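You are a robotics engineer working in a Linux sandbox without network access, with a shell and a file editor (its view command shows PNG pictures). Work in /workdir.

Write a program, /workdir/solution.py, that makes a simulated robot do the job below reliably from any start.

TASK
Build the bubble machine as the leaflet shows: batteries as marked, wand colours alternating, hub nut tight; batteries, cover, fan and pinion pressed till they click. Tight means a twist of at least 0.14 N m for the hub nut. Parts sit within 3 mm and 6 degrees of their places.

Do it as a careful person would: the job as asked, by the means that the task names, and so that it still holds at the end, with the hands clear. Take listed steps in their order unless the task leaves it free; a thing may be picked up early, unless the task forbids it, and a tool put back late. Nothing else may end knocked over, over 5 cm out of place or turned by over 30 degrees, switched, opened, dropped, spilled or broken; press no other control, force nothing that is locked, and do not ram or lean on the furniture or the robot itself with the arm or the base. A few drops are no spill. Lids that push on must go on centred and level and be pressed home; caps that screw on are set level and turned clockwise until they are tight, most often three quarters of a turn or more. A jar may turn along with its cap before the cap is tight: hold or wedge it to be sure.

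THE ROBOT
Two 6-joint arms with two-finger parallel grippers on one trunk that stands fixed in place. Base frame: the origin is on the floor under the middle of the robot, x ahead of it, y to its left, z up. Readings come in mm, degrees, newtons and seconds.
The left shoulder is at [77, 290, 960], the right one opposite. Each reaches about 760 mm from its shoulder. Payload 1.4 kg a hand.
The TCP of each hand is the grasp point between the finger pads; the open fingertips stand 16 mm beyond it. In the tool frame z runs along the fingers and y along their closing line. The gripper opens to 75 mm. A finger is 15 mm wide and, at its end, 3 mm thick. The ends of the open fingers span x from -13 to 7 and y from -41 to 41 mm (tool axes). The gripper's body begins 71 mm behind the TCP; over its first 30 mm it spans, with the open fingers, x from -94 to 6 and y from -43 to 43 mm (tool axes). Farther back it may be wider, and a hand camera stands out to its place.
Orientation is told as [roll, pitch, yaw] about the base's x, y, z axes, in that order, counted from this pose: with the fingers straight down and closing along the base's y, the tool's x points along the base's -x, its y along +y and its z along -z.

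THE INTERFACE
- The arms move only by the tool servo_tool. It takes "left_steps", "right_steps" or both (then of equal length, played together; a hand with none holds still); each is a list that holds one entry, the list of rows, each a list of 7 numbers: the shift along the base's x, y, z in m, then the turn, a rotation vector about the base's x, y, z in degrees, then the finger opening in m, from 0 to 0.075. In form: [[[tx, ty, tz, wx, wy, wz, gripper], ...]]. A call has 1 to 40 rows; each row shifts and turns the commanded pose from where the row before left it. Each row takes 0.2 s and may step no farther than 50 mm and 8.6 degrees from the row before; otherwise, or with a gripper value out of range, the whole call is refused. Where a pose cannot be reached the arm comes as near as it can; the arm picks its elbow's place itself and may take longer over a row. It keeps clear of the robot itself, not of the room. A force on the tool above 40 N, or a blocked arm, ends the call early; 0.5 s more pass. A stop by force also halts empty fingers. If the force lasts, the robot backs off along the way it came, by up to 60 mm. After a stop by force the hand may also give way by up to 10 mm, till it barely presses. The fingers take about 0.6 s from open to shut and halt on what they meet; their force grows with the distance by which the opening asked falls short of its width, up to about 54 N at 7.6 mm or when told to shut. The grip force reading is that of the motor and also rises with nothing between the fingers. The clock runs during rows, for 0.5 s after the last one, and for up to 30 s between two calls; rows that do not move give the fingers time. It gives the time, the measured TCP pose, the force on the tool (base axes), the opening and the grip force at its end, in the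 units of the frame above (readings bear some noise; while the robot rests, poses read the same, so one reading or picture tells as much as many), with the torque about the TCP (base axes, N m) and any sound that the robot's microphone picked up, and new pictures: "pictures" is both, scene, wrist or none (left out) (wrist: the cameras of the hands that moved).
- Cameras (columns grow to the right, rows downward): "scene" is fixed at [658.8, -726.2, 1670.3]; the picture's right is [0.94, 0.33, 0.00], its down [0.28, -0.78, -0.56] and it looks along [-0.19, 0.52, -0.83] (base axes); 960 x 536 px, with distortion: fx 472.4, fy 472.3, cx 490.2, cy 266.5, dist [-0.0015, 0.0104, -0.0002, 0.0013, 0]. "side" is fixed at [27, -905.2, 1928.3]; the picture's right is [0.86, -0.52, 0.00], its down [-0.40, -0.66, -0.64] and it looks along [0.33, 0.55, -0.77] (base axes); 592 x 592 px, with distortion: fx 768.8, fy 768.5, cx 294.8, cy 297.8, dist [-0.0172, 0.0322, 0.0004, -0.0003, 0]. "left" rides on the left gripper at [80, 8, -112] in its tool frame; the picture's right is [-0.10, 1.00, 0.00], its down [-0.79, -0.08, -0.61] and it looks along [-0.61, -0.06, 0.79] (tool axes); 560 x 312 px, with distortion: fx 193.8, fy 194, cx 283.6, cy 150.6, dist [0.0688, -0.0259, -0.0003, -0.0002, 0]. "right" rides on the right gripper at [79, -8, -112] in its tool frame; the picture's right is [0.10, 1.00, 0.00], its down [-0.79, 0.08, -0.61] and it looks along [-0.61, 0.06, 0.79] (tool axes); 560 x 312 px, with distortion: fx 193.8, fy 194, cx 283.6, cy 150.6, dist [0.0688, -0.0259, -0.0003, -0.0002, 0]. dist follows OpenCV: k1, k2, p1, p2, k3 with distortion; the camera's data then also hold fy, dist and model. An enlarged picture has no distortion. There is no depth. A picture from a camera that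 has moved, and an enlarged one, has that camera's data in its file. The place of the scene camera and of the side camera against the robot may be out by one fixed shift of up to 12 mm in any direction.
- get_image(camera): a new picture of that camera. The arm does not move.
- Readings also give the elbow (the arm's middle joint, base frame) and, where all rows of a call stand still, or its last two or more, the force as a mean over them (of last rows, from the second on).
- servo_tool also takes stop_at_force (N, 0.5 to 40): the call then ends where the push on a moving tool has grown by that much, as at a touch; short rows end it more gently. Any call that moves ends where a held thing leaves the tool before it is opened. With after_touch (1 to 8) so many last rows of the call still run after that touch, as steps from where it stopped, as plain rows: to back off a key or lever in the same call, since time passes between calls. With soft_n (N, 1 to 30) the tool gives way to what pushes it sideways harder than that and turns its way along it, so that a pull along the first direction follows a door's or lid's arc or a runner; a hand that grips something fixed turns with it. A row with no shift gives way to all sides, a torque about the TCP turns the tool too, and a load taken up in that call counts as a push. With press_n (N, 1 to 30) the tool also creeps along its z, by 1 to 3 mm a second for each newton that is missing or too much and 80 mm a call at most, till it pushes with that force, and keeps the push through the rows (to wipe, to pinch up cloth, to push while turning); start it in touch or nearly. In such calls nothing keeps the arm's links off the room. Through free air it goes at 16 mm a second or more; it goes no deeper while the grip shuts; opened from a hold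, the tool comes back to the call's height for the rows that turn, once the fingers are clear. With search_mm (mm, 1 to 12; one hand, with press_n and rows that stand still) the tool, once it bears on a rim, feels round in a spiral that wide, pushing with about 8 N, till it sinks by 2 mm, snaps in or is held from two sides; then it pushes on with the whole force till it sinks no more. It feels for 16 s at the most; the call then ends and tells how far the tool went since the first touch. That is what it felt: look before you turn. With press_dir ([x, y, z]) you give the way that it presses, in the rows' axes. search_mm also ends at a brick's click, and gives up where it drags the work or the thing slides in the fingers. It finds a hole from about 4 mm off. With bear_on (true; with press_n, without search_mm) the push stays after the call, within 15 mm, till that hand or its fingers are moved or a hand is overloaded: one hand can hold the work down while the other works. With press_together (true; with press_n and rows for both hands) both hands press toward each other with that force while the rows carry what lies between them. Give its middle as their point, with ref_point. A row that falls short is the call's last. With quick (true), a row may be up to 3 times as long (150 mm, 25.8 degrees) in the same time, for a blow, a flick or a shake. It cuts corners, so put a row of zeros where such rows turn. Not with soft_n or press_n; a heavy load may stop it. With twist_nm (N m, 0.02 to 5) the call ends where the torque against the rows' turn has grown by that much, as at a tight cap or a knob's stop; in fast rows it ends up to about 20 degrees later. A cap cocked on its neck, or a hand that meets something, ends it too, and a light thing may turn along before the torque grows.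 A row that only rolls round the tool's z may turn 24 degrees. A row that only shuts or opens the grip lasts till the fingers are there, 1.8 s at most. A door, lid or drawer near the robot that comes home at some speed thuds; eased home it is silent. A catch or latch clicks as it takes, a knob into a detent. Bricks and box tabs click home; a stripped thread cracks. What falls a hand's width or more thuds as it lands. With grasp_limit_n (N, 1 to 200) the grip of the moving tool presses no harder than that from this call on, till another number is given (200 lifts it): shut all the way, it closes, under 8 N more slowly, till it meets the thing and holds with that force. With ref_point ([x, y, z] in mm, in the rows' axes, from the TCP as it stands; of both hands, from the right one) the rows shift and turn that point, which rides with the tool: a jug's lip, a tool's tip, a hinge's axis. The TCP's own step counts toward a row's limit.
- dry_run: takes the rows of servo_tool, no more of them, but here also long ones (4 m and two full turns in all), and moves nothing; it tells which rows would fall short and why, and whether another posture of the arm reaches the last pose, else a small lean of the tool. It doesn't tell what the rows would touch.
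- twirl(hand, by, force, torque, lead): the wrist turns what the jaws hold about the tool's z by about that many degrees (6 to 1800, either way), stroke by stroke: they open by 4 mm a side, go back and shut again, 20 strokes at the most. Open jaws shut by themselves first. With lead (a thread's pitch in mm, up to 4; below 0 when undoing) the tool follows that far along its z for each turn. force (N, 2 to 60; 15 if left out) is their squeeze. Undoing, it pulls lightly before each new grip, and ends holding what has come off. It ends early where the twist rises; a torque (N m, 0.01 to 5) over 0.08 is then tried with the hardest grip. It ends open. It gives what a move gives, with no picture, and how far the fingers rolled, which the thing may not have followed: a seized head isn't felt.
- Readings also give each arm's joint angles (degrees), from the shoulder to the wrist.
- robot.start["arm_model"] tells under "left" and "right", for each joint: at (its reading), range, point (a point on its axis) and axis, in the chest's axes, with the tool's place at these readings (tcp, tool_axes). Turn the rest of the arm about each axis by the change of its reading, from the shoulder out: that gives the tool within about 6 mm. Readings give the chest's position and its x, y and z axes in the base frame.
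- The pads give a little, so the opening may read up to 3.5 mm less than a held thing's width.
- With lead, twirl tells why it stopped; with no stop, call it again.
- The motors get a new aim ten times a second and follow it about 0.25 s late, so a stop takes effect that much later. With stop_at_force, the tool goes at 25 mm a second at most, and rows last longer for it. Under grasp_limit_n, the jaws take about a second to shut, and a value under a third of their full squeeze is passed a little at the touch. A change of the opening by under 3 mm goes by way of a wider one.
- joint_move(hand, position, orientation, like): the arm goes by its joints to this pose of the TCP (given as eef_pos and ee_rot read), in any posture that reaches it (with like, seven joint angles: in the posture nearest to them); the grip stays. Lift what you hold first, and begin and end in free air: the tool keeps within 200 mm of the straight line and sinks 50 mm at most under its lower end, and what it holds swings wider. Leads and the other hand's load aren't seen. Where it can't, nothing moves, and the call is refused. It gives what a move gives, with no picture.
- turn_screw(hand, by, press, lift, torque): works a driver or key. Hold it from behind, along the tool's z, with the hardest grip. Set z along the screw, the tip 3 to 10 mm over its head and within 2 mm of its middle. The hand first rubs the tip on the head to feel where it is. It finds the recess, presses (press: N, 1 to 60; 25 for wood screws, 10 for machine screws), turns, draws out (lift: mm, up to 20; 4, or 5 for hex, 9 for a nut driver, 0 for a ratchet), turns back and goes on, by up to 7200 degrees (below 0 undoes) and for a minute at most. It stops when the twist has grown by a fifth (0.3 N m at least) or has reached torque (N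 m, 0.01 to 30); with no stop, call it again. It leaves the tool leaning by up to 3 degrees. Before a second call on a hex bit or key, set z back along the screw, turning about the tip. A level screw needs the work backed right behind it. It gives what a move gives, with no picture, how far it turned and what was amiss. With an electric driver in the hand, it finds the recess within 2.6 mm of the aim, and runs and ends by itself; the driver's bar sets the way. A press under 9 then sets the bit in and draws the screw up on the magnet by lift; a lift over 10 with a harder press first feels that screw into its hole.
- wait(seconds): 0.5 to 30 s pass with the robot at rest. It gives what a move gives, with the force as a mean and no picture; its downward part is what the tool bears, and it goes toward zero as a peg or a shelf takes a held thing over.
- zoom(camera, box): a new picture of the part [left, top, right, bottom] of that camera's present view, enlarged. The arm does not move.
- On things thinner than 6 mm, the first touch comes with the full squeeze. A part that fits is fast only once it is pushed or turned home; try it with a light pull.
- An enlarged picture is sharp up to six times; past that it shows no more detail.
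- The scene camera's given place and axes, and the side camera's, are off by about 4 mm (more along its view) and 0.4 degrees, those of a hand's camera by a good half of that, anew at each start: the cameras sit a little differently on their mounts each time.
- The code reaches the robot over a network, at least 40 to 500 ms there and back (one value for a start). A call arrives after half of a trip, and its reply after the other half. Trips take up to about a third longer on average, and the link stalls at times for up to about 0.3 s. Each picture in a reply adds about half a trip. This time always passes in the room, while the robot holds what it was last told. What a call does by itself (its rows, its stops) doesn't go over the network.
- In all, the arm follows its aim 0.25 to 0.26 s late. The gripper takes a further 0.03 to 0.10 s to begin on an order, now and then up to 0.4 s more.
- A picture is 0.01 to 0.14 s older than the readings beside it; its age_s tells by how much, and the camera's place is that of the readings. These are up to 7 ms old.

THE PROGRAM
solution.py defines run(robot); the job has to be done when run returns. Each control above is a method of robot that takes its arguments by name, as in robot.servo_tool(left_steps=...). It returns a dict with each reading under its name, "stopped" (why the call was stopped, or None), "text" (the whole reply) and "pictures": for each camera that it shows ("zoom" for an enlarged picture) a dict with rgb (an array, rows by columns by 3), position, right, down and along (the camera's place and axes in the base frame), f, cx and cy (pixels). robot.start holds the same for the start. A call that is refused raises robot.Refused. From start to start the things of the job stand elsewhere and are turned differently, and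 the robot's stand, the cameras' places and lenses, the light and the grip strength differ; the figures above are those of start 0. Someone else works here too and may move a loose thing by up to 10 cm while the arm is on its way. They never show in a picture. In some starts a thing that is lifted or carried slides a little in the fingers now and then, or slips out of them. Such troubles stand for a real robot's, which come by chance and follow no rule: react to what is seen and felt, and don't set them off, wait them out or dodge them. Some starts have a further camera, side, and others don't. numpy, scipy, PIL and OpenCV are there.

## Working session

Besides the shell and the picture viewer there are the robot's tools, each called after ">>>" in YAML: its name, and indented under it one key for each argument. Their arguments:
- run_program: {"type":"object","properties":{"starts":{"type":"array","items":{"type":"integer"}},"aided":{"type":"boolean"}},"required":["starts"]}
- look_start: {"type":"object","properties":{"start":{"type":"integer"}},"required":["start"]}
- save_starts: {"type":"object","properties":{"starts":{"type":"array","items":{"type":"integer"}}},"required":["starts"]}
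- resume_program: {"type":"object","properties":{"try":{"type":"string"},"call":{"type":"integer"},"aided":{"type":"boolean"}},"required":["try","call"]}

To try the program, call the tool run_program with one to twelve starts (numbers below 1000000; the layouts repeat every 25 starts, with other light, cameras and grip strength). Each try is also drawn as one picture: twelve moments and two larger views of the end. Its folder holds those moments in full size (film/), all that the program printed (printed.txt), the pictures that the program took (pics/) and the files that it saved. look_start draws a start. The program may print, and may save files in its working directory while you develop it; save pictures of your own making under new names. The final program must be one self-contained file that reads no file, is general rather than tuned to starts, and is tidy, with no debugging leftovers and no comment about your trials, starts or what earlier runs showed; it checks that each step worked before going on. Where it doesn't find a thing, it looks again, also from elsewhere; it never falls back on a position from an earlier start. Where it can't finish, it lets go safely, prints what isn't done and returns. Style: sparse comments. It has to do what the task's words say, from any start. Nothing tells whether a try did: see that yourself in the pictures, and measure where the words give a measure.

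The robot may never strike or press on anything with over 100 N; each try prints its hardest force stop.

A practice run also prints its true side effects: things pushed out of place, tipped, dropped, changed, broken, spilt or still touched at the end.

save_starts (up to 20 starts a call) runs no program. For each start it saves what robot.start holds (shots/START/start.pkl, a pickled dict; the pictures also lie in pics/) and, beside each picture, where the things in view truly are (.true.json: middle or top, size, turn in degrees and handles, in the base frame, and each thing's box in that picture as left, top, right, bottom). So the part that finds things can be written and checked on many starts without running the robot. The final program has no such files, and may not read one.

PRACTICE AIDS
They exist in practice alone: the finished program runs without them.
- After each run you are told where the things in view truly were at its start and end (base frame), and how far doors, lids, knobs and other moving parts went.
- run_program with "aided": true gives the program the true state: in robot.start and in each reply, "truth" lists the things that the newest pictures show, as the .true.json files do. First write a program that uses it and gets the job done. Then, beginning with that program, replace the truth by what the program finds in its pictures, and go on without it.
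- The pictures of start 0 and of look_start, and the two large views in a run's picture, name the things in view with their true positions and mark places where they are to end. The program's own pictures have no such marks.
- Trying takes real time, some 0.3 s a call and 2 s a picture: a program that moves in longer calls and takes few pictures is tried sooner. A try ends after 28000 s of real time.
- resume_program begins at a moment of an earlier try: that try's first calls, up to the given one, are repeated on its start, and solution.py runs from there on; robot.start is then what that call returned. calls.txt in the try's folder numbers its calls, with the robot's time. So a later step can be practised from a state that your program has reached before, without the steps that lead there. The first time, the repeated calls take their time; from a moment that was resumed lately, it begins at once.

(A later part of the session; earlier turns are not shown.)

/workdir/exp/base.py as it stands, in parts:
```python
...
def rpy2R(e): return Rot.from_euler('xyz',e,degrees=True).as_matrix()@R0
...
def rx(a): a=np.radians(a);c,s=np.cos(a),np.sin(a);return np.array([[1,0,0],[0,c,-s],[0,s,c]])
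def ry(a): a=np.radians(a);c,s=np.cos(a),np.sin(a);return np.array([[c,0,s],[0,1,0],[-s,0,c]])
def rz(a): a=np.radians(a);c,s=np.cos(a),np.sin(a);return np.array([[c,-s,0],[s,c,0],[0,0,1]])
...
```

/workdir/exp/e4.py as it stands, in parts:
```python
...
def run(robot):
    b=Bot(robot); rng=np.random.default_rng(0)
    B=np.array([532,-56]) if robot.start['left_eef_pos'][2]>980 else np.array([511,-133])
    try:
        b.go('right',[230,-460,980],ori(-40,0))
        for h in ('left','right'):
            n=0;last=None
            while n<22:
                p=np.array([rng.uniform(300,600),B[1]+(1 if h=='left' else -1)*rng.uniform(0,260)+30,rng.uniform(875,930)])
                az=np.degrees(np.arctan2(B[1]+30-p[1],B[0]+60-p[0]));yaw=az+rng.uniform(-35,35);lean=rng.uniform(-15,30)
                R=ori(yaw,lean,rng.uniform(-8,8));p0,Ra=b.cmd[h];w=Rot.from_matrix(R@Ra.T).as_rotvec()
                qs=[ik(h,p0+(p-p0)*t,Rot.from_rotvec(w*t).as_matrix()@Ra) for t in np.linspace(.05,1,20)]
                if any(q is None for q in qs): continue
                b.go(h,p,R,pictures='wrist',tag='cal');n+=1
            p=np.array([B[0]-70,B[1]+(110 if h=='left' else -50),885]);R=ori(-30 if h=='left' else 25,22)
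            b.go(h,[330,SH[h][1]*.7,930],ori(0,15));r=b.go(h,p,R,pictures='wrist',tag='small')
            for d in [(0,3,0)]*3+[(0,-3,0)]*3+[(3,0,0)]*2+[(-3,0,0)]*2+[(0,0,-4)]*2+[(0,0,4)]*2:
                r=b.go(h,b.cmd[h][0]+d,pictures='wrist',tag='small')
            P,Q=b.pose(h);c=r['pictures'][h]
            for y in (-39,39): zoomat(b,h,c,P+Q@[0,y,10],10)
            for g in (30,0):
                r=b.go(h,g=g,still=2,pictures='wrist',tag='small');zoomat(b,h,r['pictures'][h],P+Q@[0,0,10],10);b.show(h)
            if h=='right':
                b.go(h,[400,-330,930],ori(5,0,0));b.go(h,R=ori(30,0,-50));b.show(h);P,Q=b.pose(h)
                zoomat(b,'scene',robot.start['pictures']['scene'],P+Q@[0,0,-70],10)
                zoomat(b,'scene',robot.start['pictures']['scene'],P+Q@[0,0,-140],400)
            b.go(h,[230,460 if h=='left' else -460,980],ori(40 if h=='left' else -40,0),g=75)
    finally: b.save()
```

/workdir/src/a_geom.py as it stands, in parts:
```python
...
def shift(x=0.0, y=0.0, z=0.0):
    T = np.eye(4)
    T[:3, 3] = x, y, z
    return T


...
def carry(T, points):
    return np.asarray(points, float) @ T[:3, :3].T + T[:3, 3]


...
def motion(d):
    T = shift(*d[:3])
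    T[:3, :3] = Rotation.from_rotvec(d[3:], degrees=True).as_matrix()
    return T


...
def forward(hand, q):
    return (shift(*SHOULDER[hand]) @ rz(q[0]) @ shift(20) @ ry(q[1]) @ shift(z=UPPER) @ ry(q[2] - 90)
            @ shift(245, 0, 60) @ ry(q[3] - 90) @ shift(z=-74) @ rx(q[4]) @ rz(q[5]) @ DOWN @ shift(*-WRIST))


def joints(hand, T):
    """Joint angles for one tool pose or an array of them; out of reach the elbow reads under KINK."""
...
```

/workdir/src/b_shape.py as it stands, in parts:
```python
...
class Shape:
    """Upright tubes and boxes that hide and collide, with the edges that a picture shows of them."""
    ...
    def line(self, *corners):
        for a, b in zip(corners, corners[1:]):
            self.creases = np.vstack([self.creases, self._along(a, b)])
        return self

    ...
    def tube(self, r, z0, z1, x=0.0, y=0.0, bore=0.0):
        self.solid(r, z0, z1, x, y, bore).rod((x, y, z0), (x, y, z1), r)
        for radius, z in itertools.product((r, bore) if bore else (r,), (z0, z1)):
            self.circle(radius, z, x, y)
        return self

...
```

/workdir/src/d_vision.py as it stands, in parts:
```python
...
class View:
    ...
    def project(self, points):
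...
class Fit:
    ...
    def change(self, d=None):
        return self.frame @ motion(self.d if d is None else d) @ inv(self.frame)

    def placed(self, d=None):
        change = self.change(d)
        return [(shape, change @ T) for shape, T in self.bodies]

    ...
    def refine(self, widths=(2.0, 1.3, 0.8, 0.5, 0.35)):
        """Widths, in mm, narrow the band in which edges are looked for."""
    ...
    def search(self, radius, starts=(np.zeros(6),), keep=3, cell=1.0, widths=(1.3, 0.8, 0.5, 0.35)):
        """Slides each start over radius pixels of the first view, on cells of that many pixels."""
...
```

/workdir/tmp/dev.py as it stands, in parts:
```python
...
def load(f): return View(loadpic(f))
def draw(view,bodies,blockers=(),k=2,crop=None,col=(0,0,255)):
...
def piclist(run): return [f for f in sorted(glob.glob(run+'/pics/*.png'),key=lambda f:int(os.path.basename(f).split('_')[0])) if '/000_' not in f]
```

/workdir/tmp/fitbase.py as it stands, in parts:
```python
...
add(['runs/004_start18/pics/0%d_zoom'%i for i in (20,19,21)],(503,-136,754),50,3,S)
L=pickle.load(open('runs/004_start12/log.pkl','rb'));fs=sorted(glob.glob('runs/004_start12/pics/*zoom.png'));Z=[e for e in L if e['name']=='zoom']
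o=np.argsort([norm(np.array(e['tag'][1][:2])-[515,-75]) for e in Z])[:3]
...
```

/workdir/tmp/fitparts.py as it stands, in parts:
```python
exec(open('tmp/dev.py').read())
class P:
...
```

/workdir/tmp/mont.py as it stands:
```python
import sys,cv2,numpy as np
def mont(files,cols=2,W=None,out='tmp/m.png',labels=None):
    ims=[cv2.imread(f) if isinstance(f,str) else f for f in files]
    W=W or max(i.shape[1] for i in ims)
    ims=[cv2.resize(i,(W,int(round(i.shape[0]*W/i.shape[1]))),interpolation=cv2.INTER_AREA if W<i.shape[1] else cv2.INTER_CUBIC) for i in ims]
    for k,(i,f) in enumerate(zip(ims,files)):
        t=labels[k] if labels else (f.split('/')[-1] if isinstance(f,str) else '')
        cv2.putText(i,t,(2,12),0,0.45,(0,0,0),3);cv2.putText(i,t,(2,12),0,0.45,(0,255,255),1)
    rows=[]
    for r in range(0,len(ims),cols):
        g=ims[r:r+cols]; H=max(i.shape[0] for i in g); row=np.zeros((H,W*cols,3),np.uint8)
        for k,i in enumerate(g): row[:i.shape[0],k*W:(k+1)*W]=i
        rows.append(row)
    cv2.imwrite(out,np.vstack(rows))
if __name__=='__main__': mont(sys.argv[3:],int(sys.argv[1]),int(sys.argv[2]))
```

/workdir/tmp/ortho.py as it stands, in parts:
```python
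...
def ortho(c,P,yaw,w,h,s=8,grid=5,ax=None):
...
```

View /workdir/tmp/m.png

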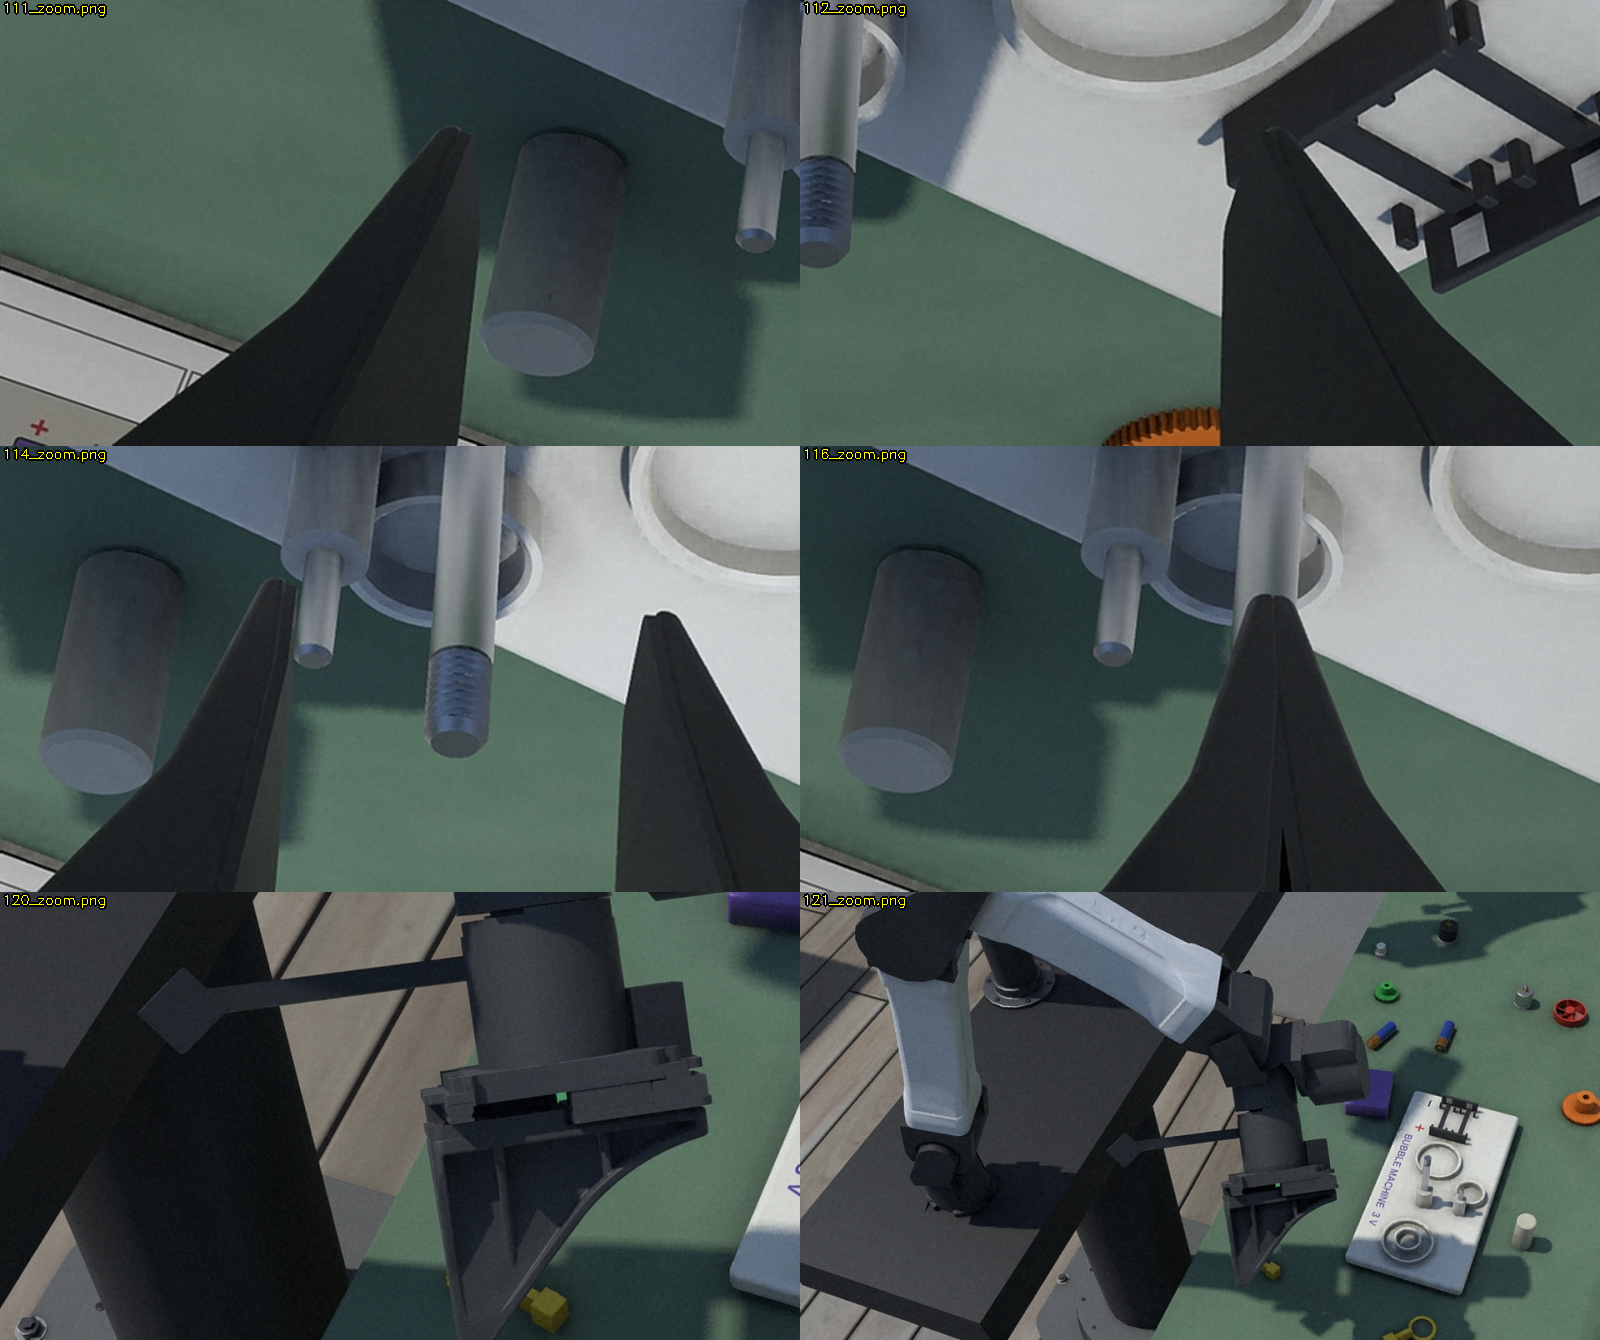

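```bash
cd /workdir; cat > tmp/o3.py <<'E'
exec(open('tmp/ortho.py').read().split("if __name__")[0])
L=pickle.load(open('runs/006_start0/log.pkl','rb'));e=[x for x in L if x['name']=='zoom'][-1]
P=np.array(e['st']['right_eef_pos']);Q=rpy2R(e['st']['right_ee_rot'])
c=load('runs/006_start0/pics/121_zoom');c['bgr']=cv2.convertScaleAbs(c['bgr'],alpha=2)
a=ortho(c,P+Q@[0,0,-120],0,260,320,s=3,grid=10,ax=np.c_[-Q[:,0],-Q[:,2]])
c=load('runs/006_start0/pics/112_zoom');c['bgr']=cv2.convertScaleAbs(c['bgr'],alpha=2.5)
e=[x for x in L if x['name']=='zoom'][-5];P=np.array(e['st']['right_eef_pos']);Q=rpy2R(e['st']['right_ee_rot'])
b=ortho(c,P+Q@[0,37.5,0],0,50,64,s=15,grid=5,ax=np.c_[-Q[:,0],-Q[:,2]])
mont([a,b],2,700)
# triangulate finger corners from the two fingers
def ray(f,u):
    c=load(f);R=np.array([c['right'],c['down'],c['along']]);d=np.array([(u[0]*.7-c['cx'])/c['f'],(u[1]*.7-c['cy'])/c['f'],1])@R
    return (np.array(c['position'])-P)@Q,d@Q
for n,u,v in [('tip rear',(470,133),(463,132)),('pad corner',(480,232),(424,232)),('front',(461,440),(421,440)),('rear',(297,440),(630,440)),('kink',(300,299),(640,322)),('tip outer',(440,130),(487,130)),('outer',(115,442),(770,442))]:
    o,d1=ray('runs/006_start0/pics/111_zoom',u);o,d2=ray('runs/006_start0/pics/112_zoom',v)
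    print(n,[np.round(o+d*(y-o[1])/d[1],1) for d,y in((d1,-37.45),(d2,37.45))],o.round(1))
E
python3 tmp/o3.py; cp tmp/m.png tmp/m2.png
cat > src/c_parts.py <<'E'
# ---------------------------------------------------------------- the kit

DECK = 14.0


def base_shape():
    s = Shape().box((-62, -102, -DECK), (76, 168, 0), 4.0)
    s.tube(27.5, 0, 6, 0, 62, 24.5).tube(30, 0, 6, 0, -62, 27.1).tube(15.5, 0, 9, 0, -62, 12.5)
    s.tube(17.5, 0, 9, 49.45, 25.2, 14.5)
    s.tube(10, 0, 26).tube(4, 26, 82.5).tube(7, 0, 26, 43).tube(3, 26, 45.2, 43)
    for side in (-1, 1):
        s.box((-23, 126.75 + side * 27.55, 0), (23, 129.25 + side * 27.55, 15.3))
        s.box((side * 13 - 3.1, 101.7, 0), (side * 13 + 3.1, 154.3, 0.6))
        for x, y in itertools.product((side * 4, side * 22), (109, 147)):
            s.box((x - 1.2, y - 1.9, 0), (x + 1.2, y + 1.9, 8.6))
    for y, across, along in ((149.4, 1.05, 5.5), (106.7, 1.05, 5.5), (106.7, 5.5, 1.05)):
        s.line(*[(-37 + i * across, y + j * along, 0) for i, j in ((-1, -1), (1, -1), (1, 1), (-1, 1), (-1, -1))])
    return s


BASE = base_shape()
E
cat > tmp/cal1.py <<'E'
exec(open('tmp/dev.py').read())
def fingers(view,T,w):
    for s in (-1,1):
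        pts=[(x,s*(w/2+y),z) for x,z,t in [(-6,16,3),(2,16,3),(7,-71,28),(-60,-45,20),(-94,-71,28)] for y in (0,t)]
        cv2.fillConvexPoly(view.blind,cv2.convexHull(view.project(carry(T,pts)).astype(np.int32)),1)
    cv2.fillConvexPoly(view.blind,cv2.convexHull(view.project(carry(T,list(itertools.product((6,-94),(-45,45),(-68,-125))))).astype(np.int32)),1)
    view.blind=cv2.dilate(view.blind,np.ones((7,7),np.uint8))
out={};ims=[]
for run,B in (('runs/006_start0',(531,-56)),('runs/006_start18',(511,-133))):
    L=[e for e in pickle.load(open(run+'/log.pkl','rb')) if e['reply']['pictures']];PL=piclist(run)
    for e,f in zip(L,PL):
        if e['name']=='zoom':continue
        h=list(e['reply']['pictures'])[0];st=e['st'];v=load(f)
        T=shift(*st[h+'_eef_pos']);T[:3,:3]=Rotation.from_euler('xyz',st[h+'_ee_rot'],degrees=True).as_matrix();T=T@DOWN
        fingers(v,T,st[h+'_width']);fr=v.T.copy();fr[:3,3]=pos(T)
        F=Fit([v],[(BASE,shift(*B,754))],fr,[10,10,10,4,4,4]).search(25,[np.array([0,0,z,0,0,r]) for z in(-8,0,8) for r in (-4,-2,0,2,4)],keep=4,widths=(3,2,1.3,1.3,.8,.5,.35)).refine()
        Tt=inv(F.change())@T
        out.setdefault((run,h),[]).append(dict(tag=e['tag'],T=T,Tt=Tt,cam=v.T,camt=inv(F.change())@v.T,score=F.score,info=F.information,frame=fr,cmd=e['cmd'][h]))
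        if e['n']%9==0: ims.append(draw(v,F.placed()))
pickle.dump(out,open('tmp/cal.pkl','wb'))
for k,l in out.items(): print(k,np.array([x['score'] for x in l[:24]]))
mont(ims[:6],3,560)
E
time python3 tmp/cal1.py
```

```text
tip rear [array([ -2.7, -37.4,  31.8]), array([15.4, 37.4, -0.1])] [  79.6   -6.7 -113. ]
pad corner [array([-15.6, -37.4,  34.1]), array([ 4.7, 37.4,  1.4])] [  79.6   -6.7 -113. ]
front [array([-31.6, -37.4,  19.7]), array([ -6.9,  37.4, -11.7])] [  79.6   -6.7 -113. ]
rear [array([  6.5, -37.4, -27.1]), array([ 18.3,  37.4, -39.8])] [  79.6   -6.7 -113. ]
kink [array([ 15. , -37.4, -22.9]), array([ 23.9,  37.4, -35.6])] [  79.6   -6.7 -113. ]
tip outer [array([  4.4, -37.4,  19.3]), array([18.3, 37.4, -4.6])] [  79.6   -6.7 -113. ]
outer [array([ 26.2, -37.4, -51.3]), array([ 28.5,  37.4, -51.3])] [  79.6   -6.7 -113. ]
('runs/006_start0', 'left') [0.31 0.45 0.46 0.52 0.41 0.42 0.49 0.39 0.39 0.47 0.41 0.37 0.5  0.4  0.47 0.12 0.44 0.39 0.48 0.41 0.46 0.46 0.47 0.47]
('runs/006_start0', 'right') [0.32 0.28 0.32 0.43 0.33 0.5  0.45 0.31 0.48 0.31 0.43 0.31 0.48 0.48 0.35 0.28 0.37 0.32 0.49 0.34 0.41 0.5  0.3  0.31]
('runs/006_start18', 'left') [0.41 0.4  0.41 0.38 0.35 0.33 0.34 0.46 0.47 0.37 0.42 0.51 0.37 0.41 0.44 0.41 0.38 0.39 0.4  0.36 0.61 0.51 0.39 0.41]
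('runs/006_start18', 'right') [0.48 0.51 0.42 0.52 0.46 0.51 0.47 0.52 0.49 0.42 0.5  0.52 0.48 0.47 0.45 0.46 0.49 0.43 0.48 0.43 0.49 0.46 0.51 0.49]
real	0m53.708s
user	0m53.642s
sys	0m0.184s
```

View /workdir/tmp/m2.png

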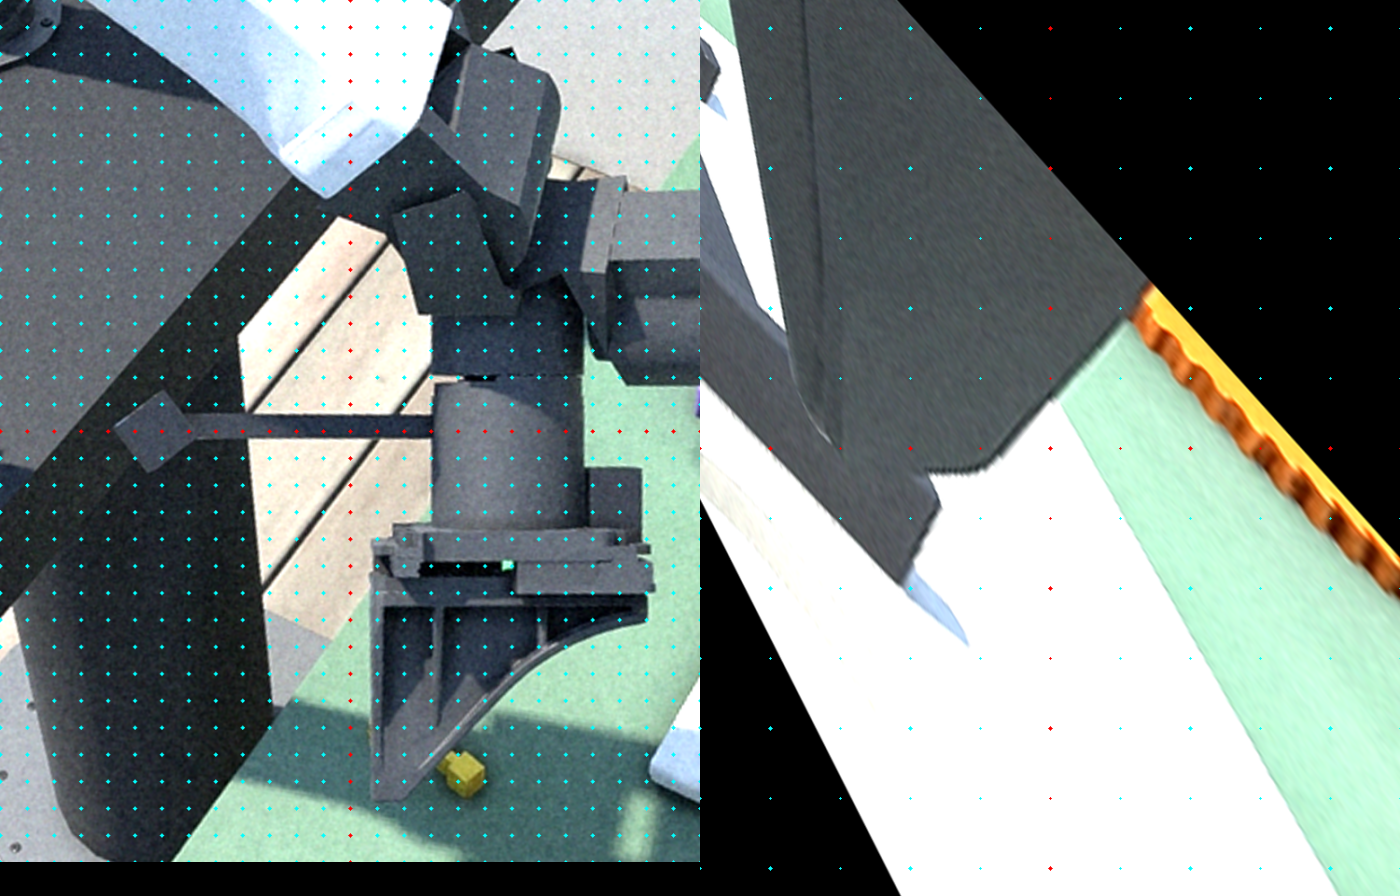

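```bash
cd /workdir; cat > tmp/cal2.py <<'E'
exec(open('tmp/dev.py').read())
from scipy.optimize import least_squares
out=pickle.load(open('tmp/cal.pkl','rb'))
def frames(h,q):
    A=shift(*SHOULDER[h])@rz(q[0]);B=A@shift(20)@ry(q[1]);C=B@shift(z=264)@ry(q[2]-90);D=C@shift(245,0,60)@ry(q[3]-90);E=D@shift(z=-74)@rx(q[4]);F=E@rz(q[5])
    return A,B,C,D,E,F
def torque(h,q):
    Fr=frames(h,q);M=[(1,1.47,(0,0,132)),(2,.98,(120,0,54)),(3,.47,(50,0,-60)),(4,.4,(0,0,-5)),(5,.75,(0,0,-80))]
    ax=[2,1,1,1,0,2]
    return np.array([sum(np.cross(carry(Fr[k],c)-pos(Fr[j]),[0,0,-9.81e-3*m])@Fr[j][:3,ax[j]] for k,m,c in M if k>=j) for j in range(6)])
for (run,h),l in out.items():
    l=[x for x in l if x['score']>.25]
    for x in l: x['q']=joints(h,x['T']);x['tau']=torque(h,x['q'])
    for mode in (0,1,2):
        sig=np.r_[[4]*6,4,4,4,.3,.3,.3,3,3,2,.3,[1e-4 if mode<1 else 2]*6,[1e-4 if mode<2 else .05]*6]
        def res(p):
            r=[]
            for x in l:
                q=x['q'];C=forward(h,q+p[:6]+p[16:22]*x['tau']+p[22:28]*(q-[0,50,70,50,0,0]))@inv(forward(h,q))@x['cam']@motion(p[6:12]);C=shift(*p[12:15])@shift(520,-100)@rz(p[15])@shift(-520,100)@C
                M=inv(x['cam'])@x['T'];r.append(gap(C@M,x['camt']@M))
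            return np.array(r)
        s=least_squares(lambda p:np.r_[(res(p*sig)/[.3,.3,.3,.1,.1,.1]).ravel(),p],np.zeros(28),loss='soft_l1');p=s.x*sig;r=res(p)
        print(run[-7:],h,mode,'rms',np.sqrt((r**2).mean(0)),'off',p[:6],'mount',p[6:12],'base',p[12:16],'c',p[17:21],p[22:]*100 if mode==2 else '')
        if mode==1 and h=='right' and '18' in run: print(np.c_[r,[x['tau'][1:5] for x in l]][10:])
E
python3 tmp/cal2.py
```

```text
_start0 left 0 rms [1.57 3.15 4.35 0.45 0.47 0.42] off [ 2.32 -0.34 -0.21  0.3   0.29 -2.11] mount [ 2.17  4.8  -2.21 -0.21 -0.    0.  ] base [  1.75   4.83 -14.56  -2.05] c [ 0.  0.  0. -0.] 
_start0 left 1 rms [1.67 2.93 4.35 0.44 0.44 0.43] off [ 2.26 -0.25 -6.13  0.4   0.25 -1.9 ] mount [ 1.7   4.34  0.12 -0.06  0.09  0.06] base [  1.58   5.77 -11.76  -2.23] c [-0.04  1.13 -0.88 -0.04] 
_start0 left 2 rms [1.59 2.88 3.49 0.46 0.39 0.5 ] off [ 0.37 -1.42 -3.92 -1.66 -0.   -2.13] mount [ 1.35  4.21 -1.3   0.04  0.21  0.14] base [ 0.86 17.48 -1.42 -1.15] c [0.28 0.37 0.92 0.89] [-3.44 -3.44  2.    3.69  0.18 -0.92]
_start0 right 0 rms [5.29 5.55 8.68 1.6  2.14 0.94] off [-0.54  2.21 -1.42 -0.01  2.5   3.1 ] mount [ 8.01  2.12 -1.65  0.42 -1.42 -1.81] base [22.35 12.68  3.17 -0.15] c [-0. -0.  0. -0.] 
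_start0 right 1 rms [5.37 5.62 8.69 1.58 2.05 0.94] off [-0.7   2.25 12.5  -0.81  2.55  2.62] mount [ 7.57 -0.16 -1.48  0.18 -1.17 -2.35] base [23.6  14.29  2.02 -0.15] c [-0.01 -2.54  3.24 -5.06] 
_start0 right 2 rms [6.05 5.15 8.01 1.54 1.93 0.94] off [-1.17  5.67 12.35 10.16  2.09  4.09] mount [10.96  0.11 -5.43 -0.16 -1.46 -1.12] base [ 36.13  22.08 -40.48  -0.16] c [-0.64 -3.03 -1.49 -1.86] [  0.52   5.94  -4.25 -14.67   3.12  -0.04]
start18 left 0 rms [2.09 3.1  4.79 0.49 0.6  0.36] off [-0.06  0.31  0.16 -0.32  1.39  5.06] mount [-2.4   3.44 -4.52 -0.34  0.02  0.01] base [-1.41  1.5  -7.85 -0.02] c [0. 0. 0. 0.] 
start18 left 1 rms [2.17 3.06 4.85 0.44 0.58 0.34] off [-0.13  0.68 -4.25 -0.13  1.48  5.16] mount [-2.47 -0.4  -0.29 -0.64 -0.02 -0.02] base [-1.56  1.98 -2.3  -0.04] c [-0.04  0.76 -0.06  2.47] 
start18 left 2 rms [1.25 3.08 3.43 0.41 0.54 0.35] off [-1.44 -0.71 -0.01 -2.6   1.49  5.  ] mount [-0.97 -0.55 -2.45 -0.53 -0.09 -0.07] base [-12.74   7.05   9.    -0.03] c [ 0.42 -0.64  3.24  1.03] [-3.94 -1.72  5.64  6.38 -1.79 -0.97]
start18 right 0 rms [1.24 1.54 3.77 0.22 0.44 0.2 ] off [-0.5   0.07 -0.59 -4.91  0.3  -1.55] mount [-1.08 -1.12 -2.55 -0.38  0.29  0.25] base [-24.41   1.55  -6.7   -0.31] c [-0.  0. -0.  0.] 
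start18 right 1 rms [1.2  1.5  3.57 0.22 0.41 0.2 ] off [-0.62  1.35 -6.96 -5.29  0.46 -1.55] mount [-0.77 -0.2  -1.66 -0.23  0.19  0.17] base [-27.52   0.86  -0.6   -0.21] c [-0.06  1.17 -1.24 -0.08] 
[[ 0.69 -0.93 -0.39  0.09  0.28  0.12  8.68  5.88  0.99  0.01]
 [ 1.04 -2.32 -2.81 -0.38  0.15 -0.44  9.3   5.29  0.15 -0.05]
 [-0.49  1.17  3.5  -0.15 -0.26  0.05  5.27  5.94  0.78 -0.21]
 [ 1.07 -0.75 -0.38  0.24 -0.2  -0.14 10.55  5.81  0.55  0.02]
 [-1.98  0.67  0.65 -0.04 -0.49 -0.05 11.49  5.47  0.22 -0.04]
 [-1.88 -0.61 -0.48  0.13 -0.16 -0.15 11.5   5.61  0.36 -0.04]
 [ 0.63  2.85  3.26 -0.12 -0.4   0.11  5.51  6.02  0.95 -0.11]
 [-0.18 -1.43  0.77  0.47 -0.04 -0.19 10.06  5.53  0.32  0.06]
 [ 0.09  1.28  0.64  0.16  0.17 -0.1  11.56  5.6   0.36 -0.1 ]
 [-0.24  0.62  0.12 -0.04 -0.13 -0.29  8.09  5.31  0.16  0.09]
 [ 0.73  2.1   1.53 -0.02 -0.11  0.04  9.51  5.67  0.54 -0.  ]
 [-2.13 -0.72 12.   -0.26  0.9  -0.6   6.61  5.37  0.24  0.04]
 [-0.56  0.12 -0.38  0.05 -0.01  0.21  8.86  5.85  0.83 -0.03]
 [ 0.03 -0.46 -0.06 -0.01  0.05  0.01  8.91  5.87  0.84 -0.03]
 [ 0.09 -1.28 -0.08 -0.01  0.   -0.08  8.92  5.88  0.84 -0.03]
 [ 0.1  -1.15 -0.15  0.01 -0.03 -0.04  8.95  5.88  0.84 -0.03]
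 [-0.27 -0.13 -0.34  0.02 -0.04  0.13  8.95  5.88  0.85 -0.03]
 [-0.62  0.78 -0.07 -0.03 -0.04  0.17  8.94  5.88  0.85 -0.03]
 [-0.38  1.06 -0.04 -0.05 -0.06  0.15  8.95  5.88  0.84 -0.03]
 [-0.44  0.37 -0.27 -0.01 -0.09  0.17  8.96  5.88  0.84 -0.03]
 [-0.64  0.8  -0.12 -0.01 -0.12  0.16  9.03  5.89  0.85 -0.03]
 [-0.45  0.72 -0.05 -0.01 -0.1   0.14  9.03  5.89  0.85 -0.03]
 [-0.29  0.46  0.02 -0.07  0.    0.11  9.    5.87  0.84 -0.03]
 [ 0.04  0.49 -0.07 -0.07  0.06  0.11  8.98  5.85  0.84 -0.03]
 [ 0.05  0.25 -0.02 -0.09  0.07  0.05  8.98  5.85  0.85 -0.03]
 [ 0.1   0.1   0.06 -0.1   0.1   0.    8.98  5.85  0.85 -0.03]
 [ 0.21 -0.14 -0.11 -0.04  0.09  0.02  8.97  5.84  0.83 -0.03]
 [ 0.31 -0.42 -0.34 -0.01  0.06  0.02  8.96  5.84  0.84 -0.03]
 [ 0.25 -0.33 -0.31  0.01  0.03  0.05  8.96  5.84  0.84 -0.03]]
start18 right 2 rms [1.13 1.63 3.21 0.2  0.38 0.21] off [-0.29 -6.17 -3.26 -5.67  0.46 -1.53] mount [-0.35  1.   -4.24 -0.18  0.19  0.17] base [-31.1    0.09   0.15  -0.12] c [ 0.64  0.3  -0.85  0.36] [-2.2  -9.07  0.57  0.65  0.18 -0.66]
```

```bash
cd /workdir; ls; ls src exp tmp runs; wc -l src/* exp/* tmp/*.py
```

```text
exp
pics
runs
shots
solution.py
src
start0
tmp
exp:
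base.py
e1.py
e2.py
e3.py
e4.py

runs:
002_start0
003_start0
004_start12
004_start18
005_start18
006_start0
006_start18

src:
a_geom.py
b_shape.py
c_parts.py
d_vision.py

tmp:
bp.pkl
cal.pkl
cal1.py
cal2.py
dev.py
fitbase.py
fitparts.py
k1.py
kin0.py
leaf.png
leaf.py
m2.png
mont.py
o2.py
o3.py
ortho.py
rad.py
sheet.png
sheet.py
  141 src/a_geom.py
  106 src/b_shape.py
   21 src/c_parts.py
  206 src/d_vision.py
   64 exp/base.py
   24 exp/e1.py
   17 exp/e2.py
   25 exp/e3.py
   33 exp/e4.py
   22 tmp/cal1.py
   24 tmp/cal2.py
   52 tmp/dev.py
   37 tmp/fitbase.py
   77 tmp/fitparts.py
   16 tmp/k1.py
   18 tmp/kin0.py
   17 tmp/leaf.py
   15 tmp/mont.py
    5 tmp/o2.py
   16 tmp/o3.py
   22 tmp/ortho.py
   20 tmp/rad.py
   19 tmp/sheet.py
  997 total
```

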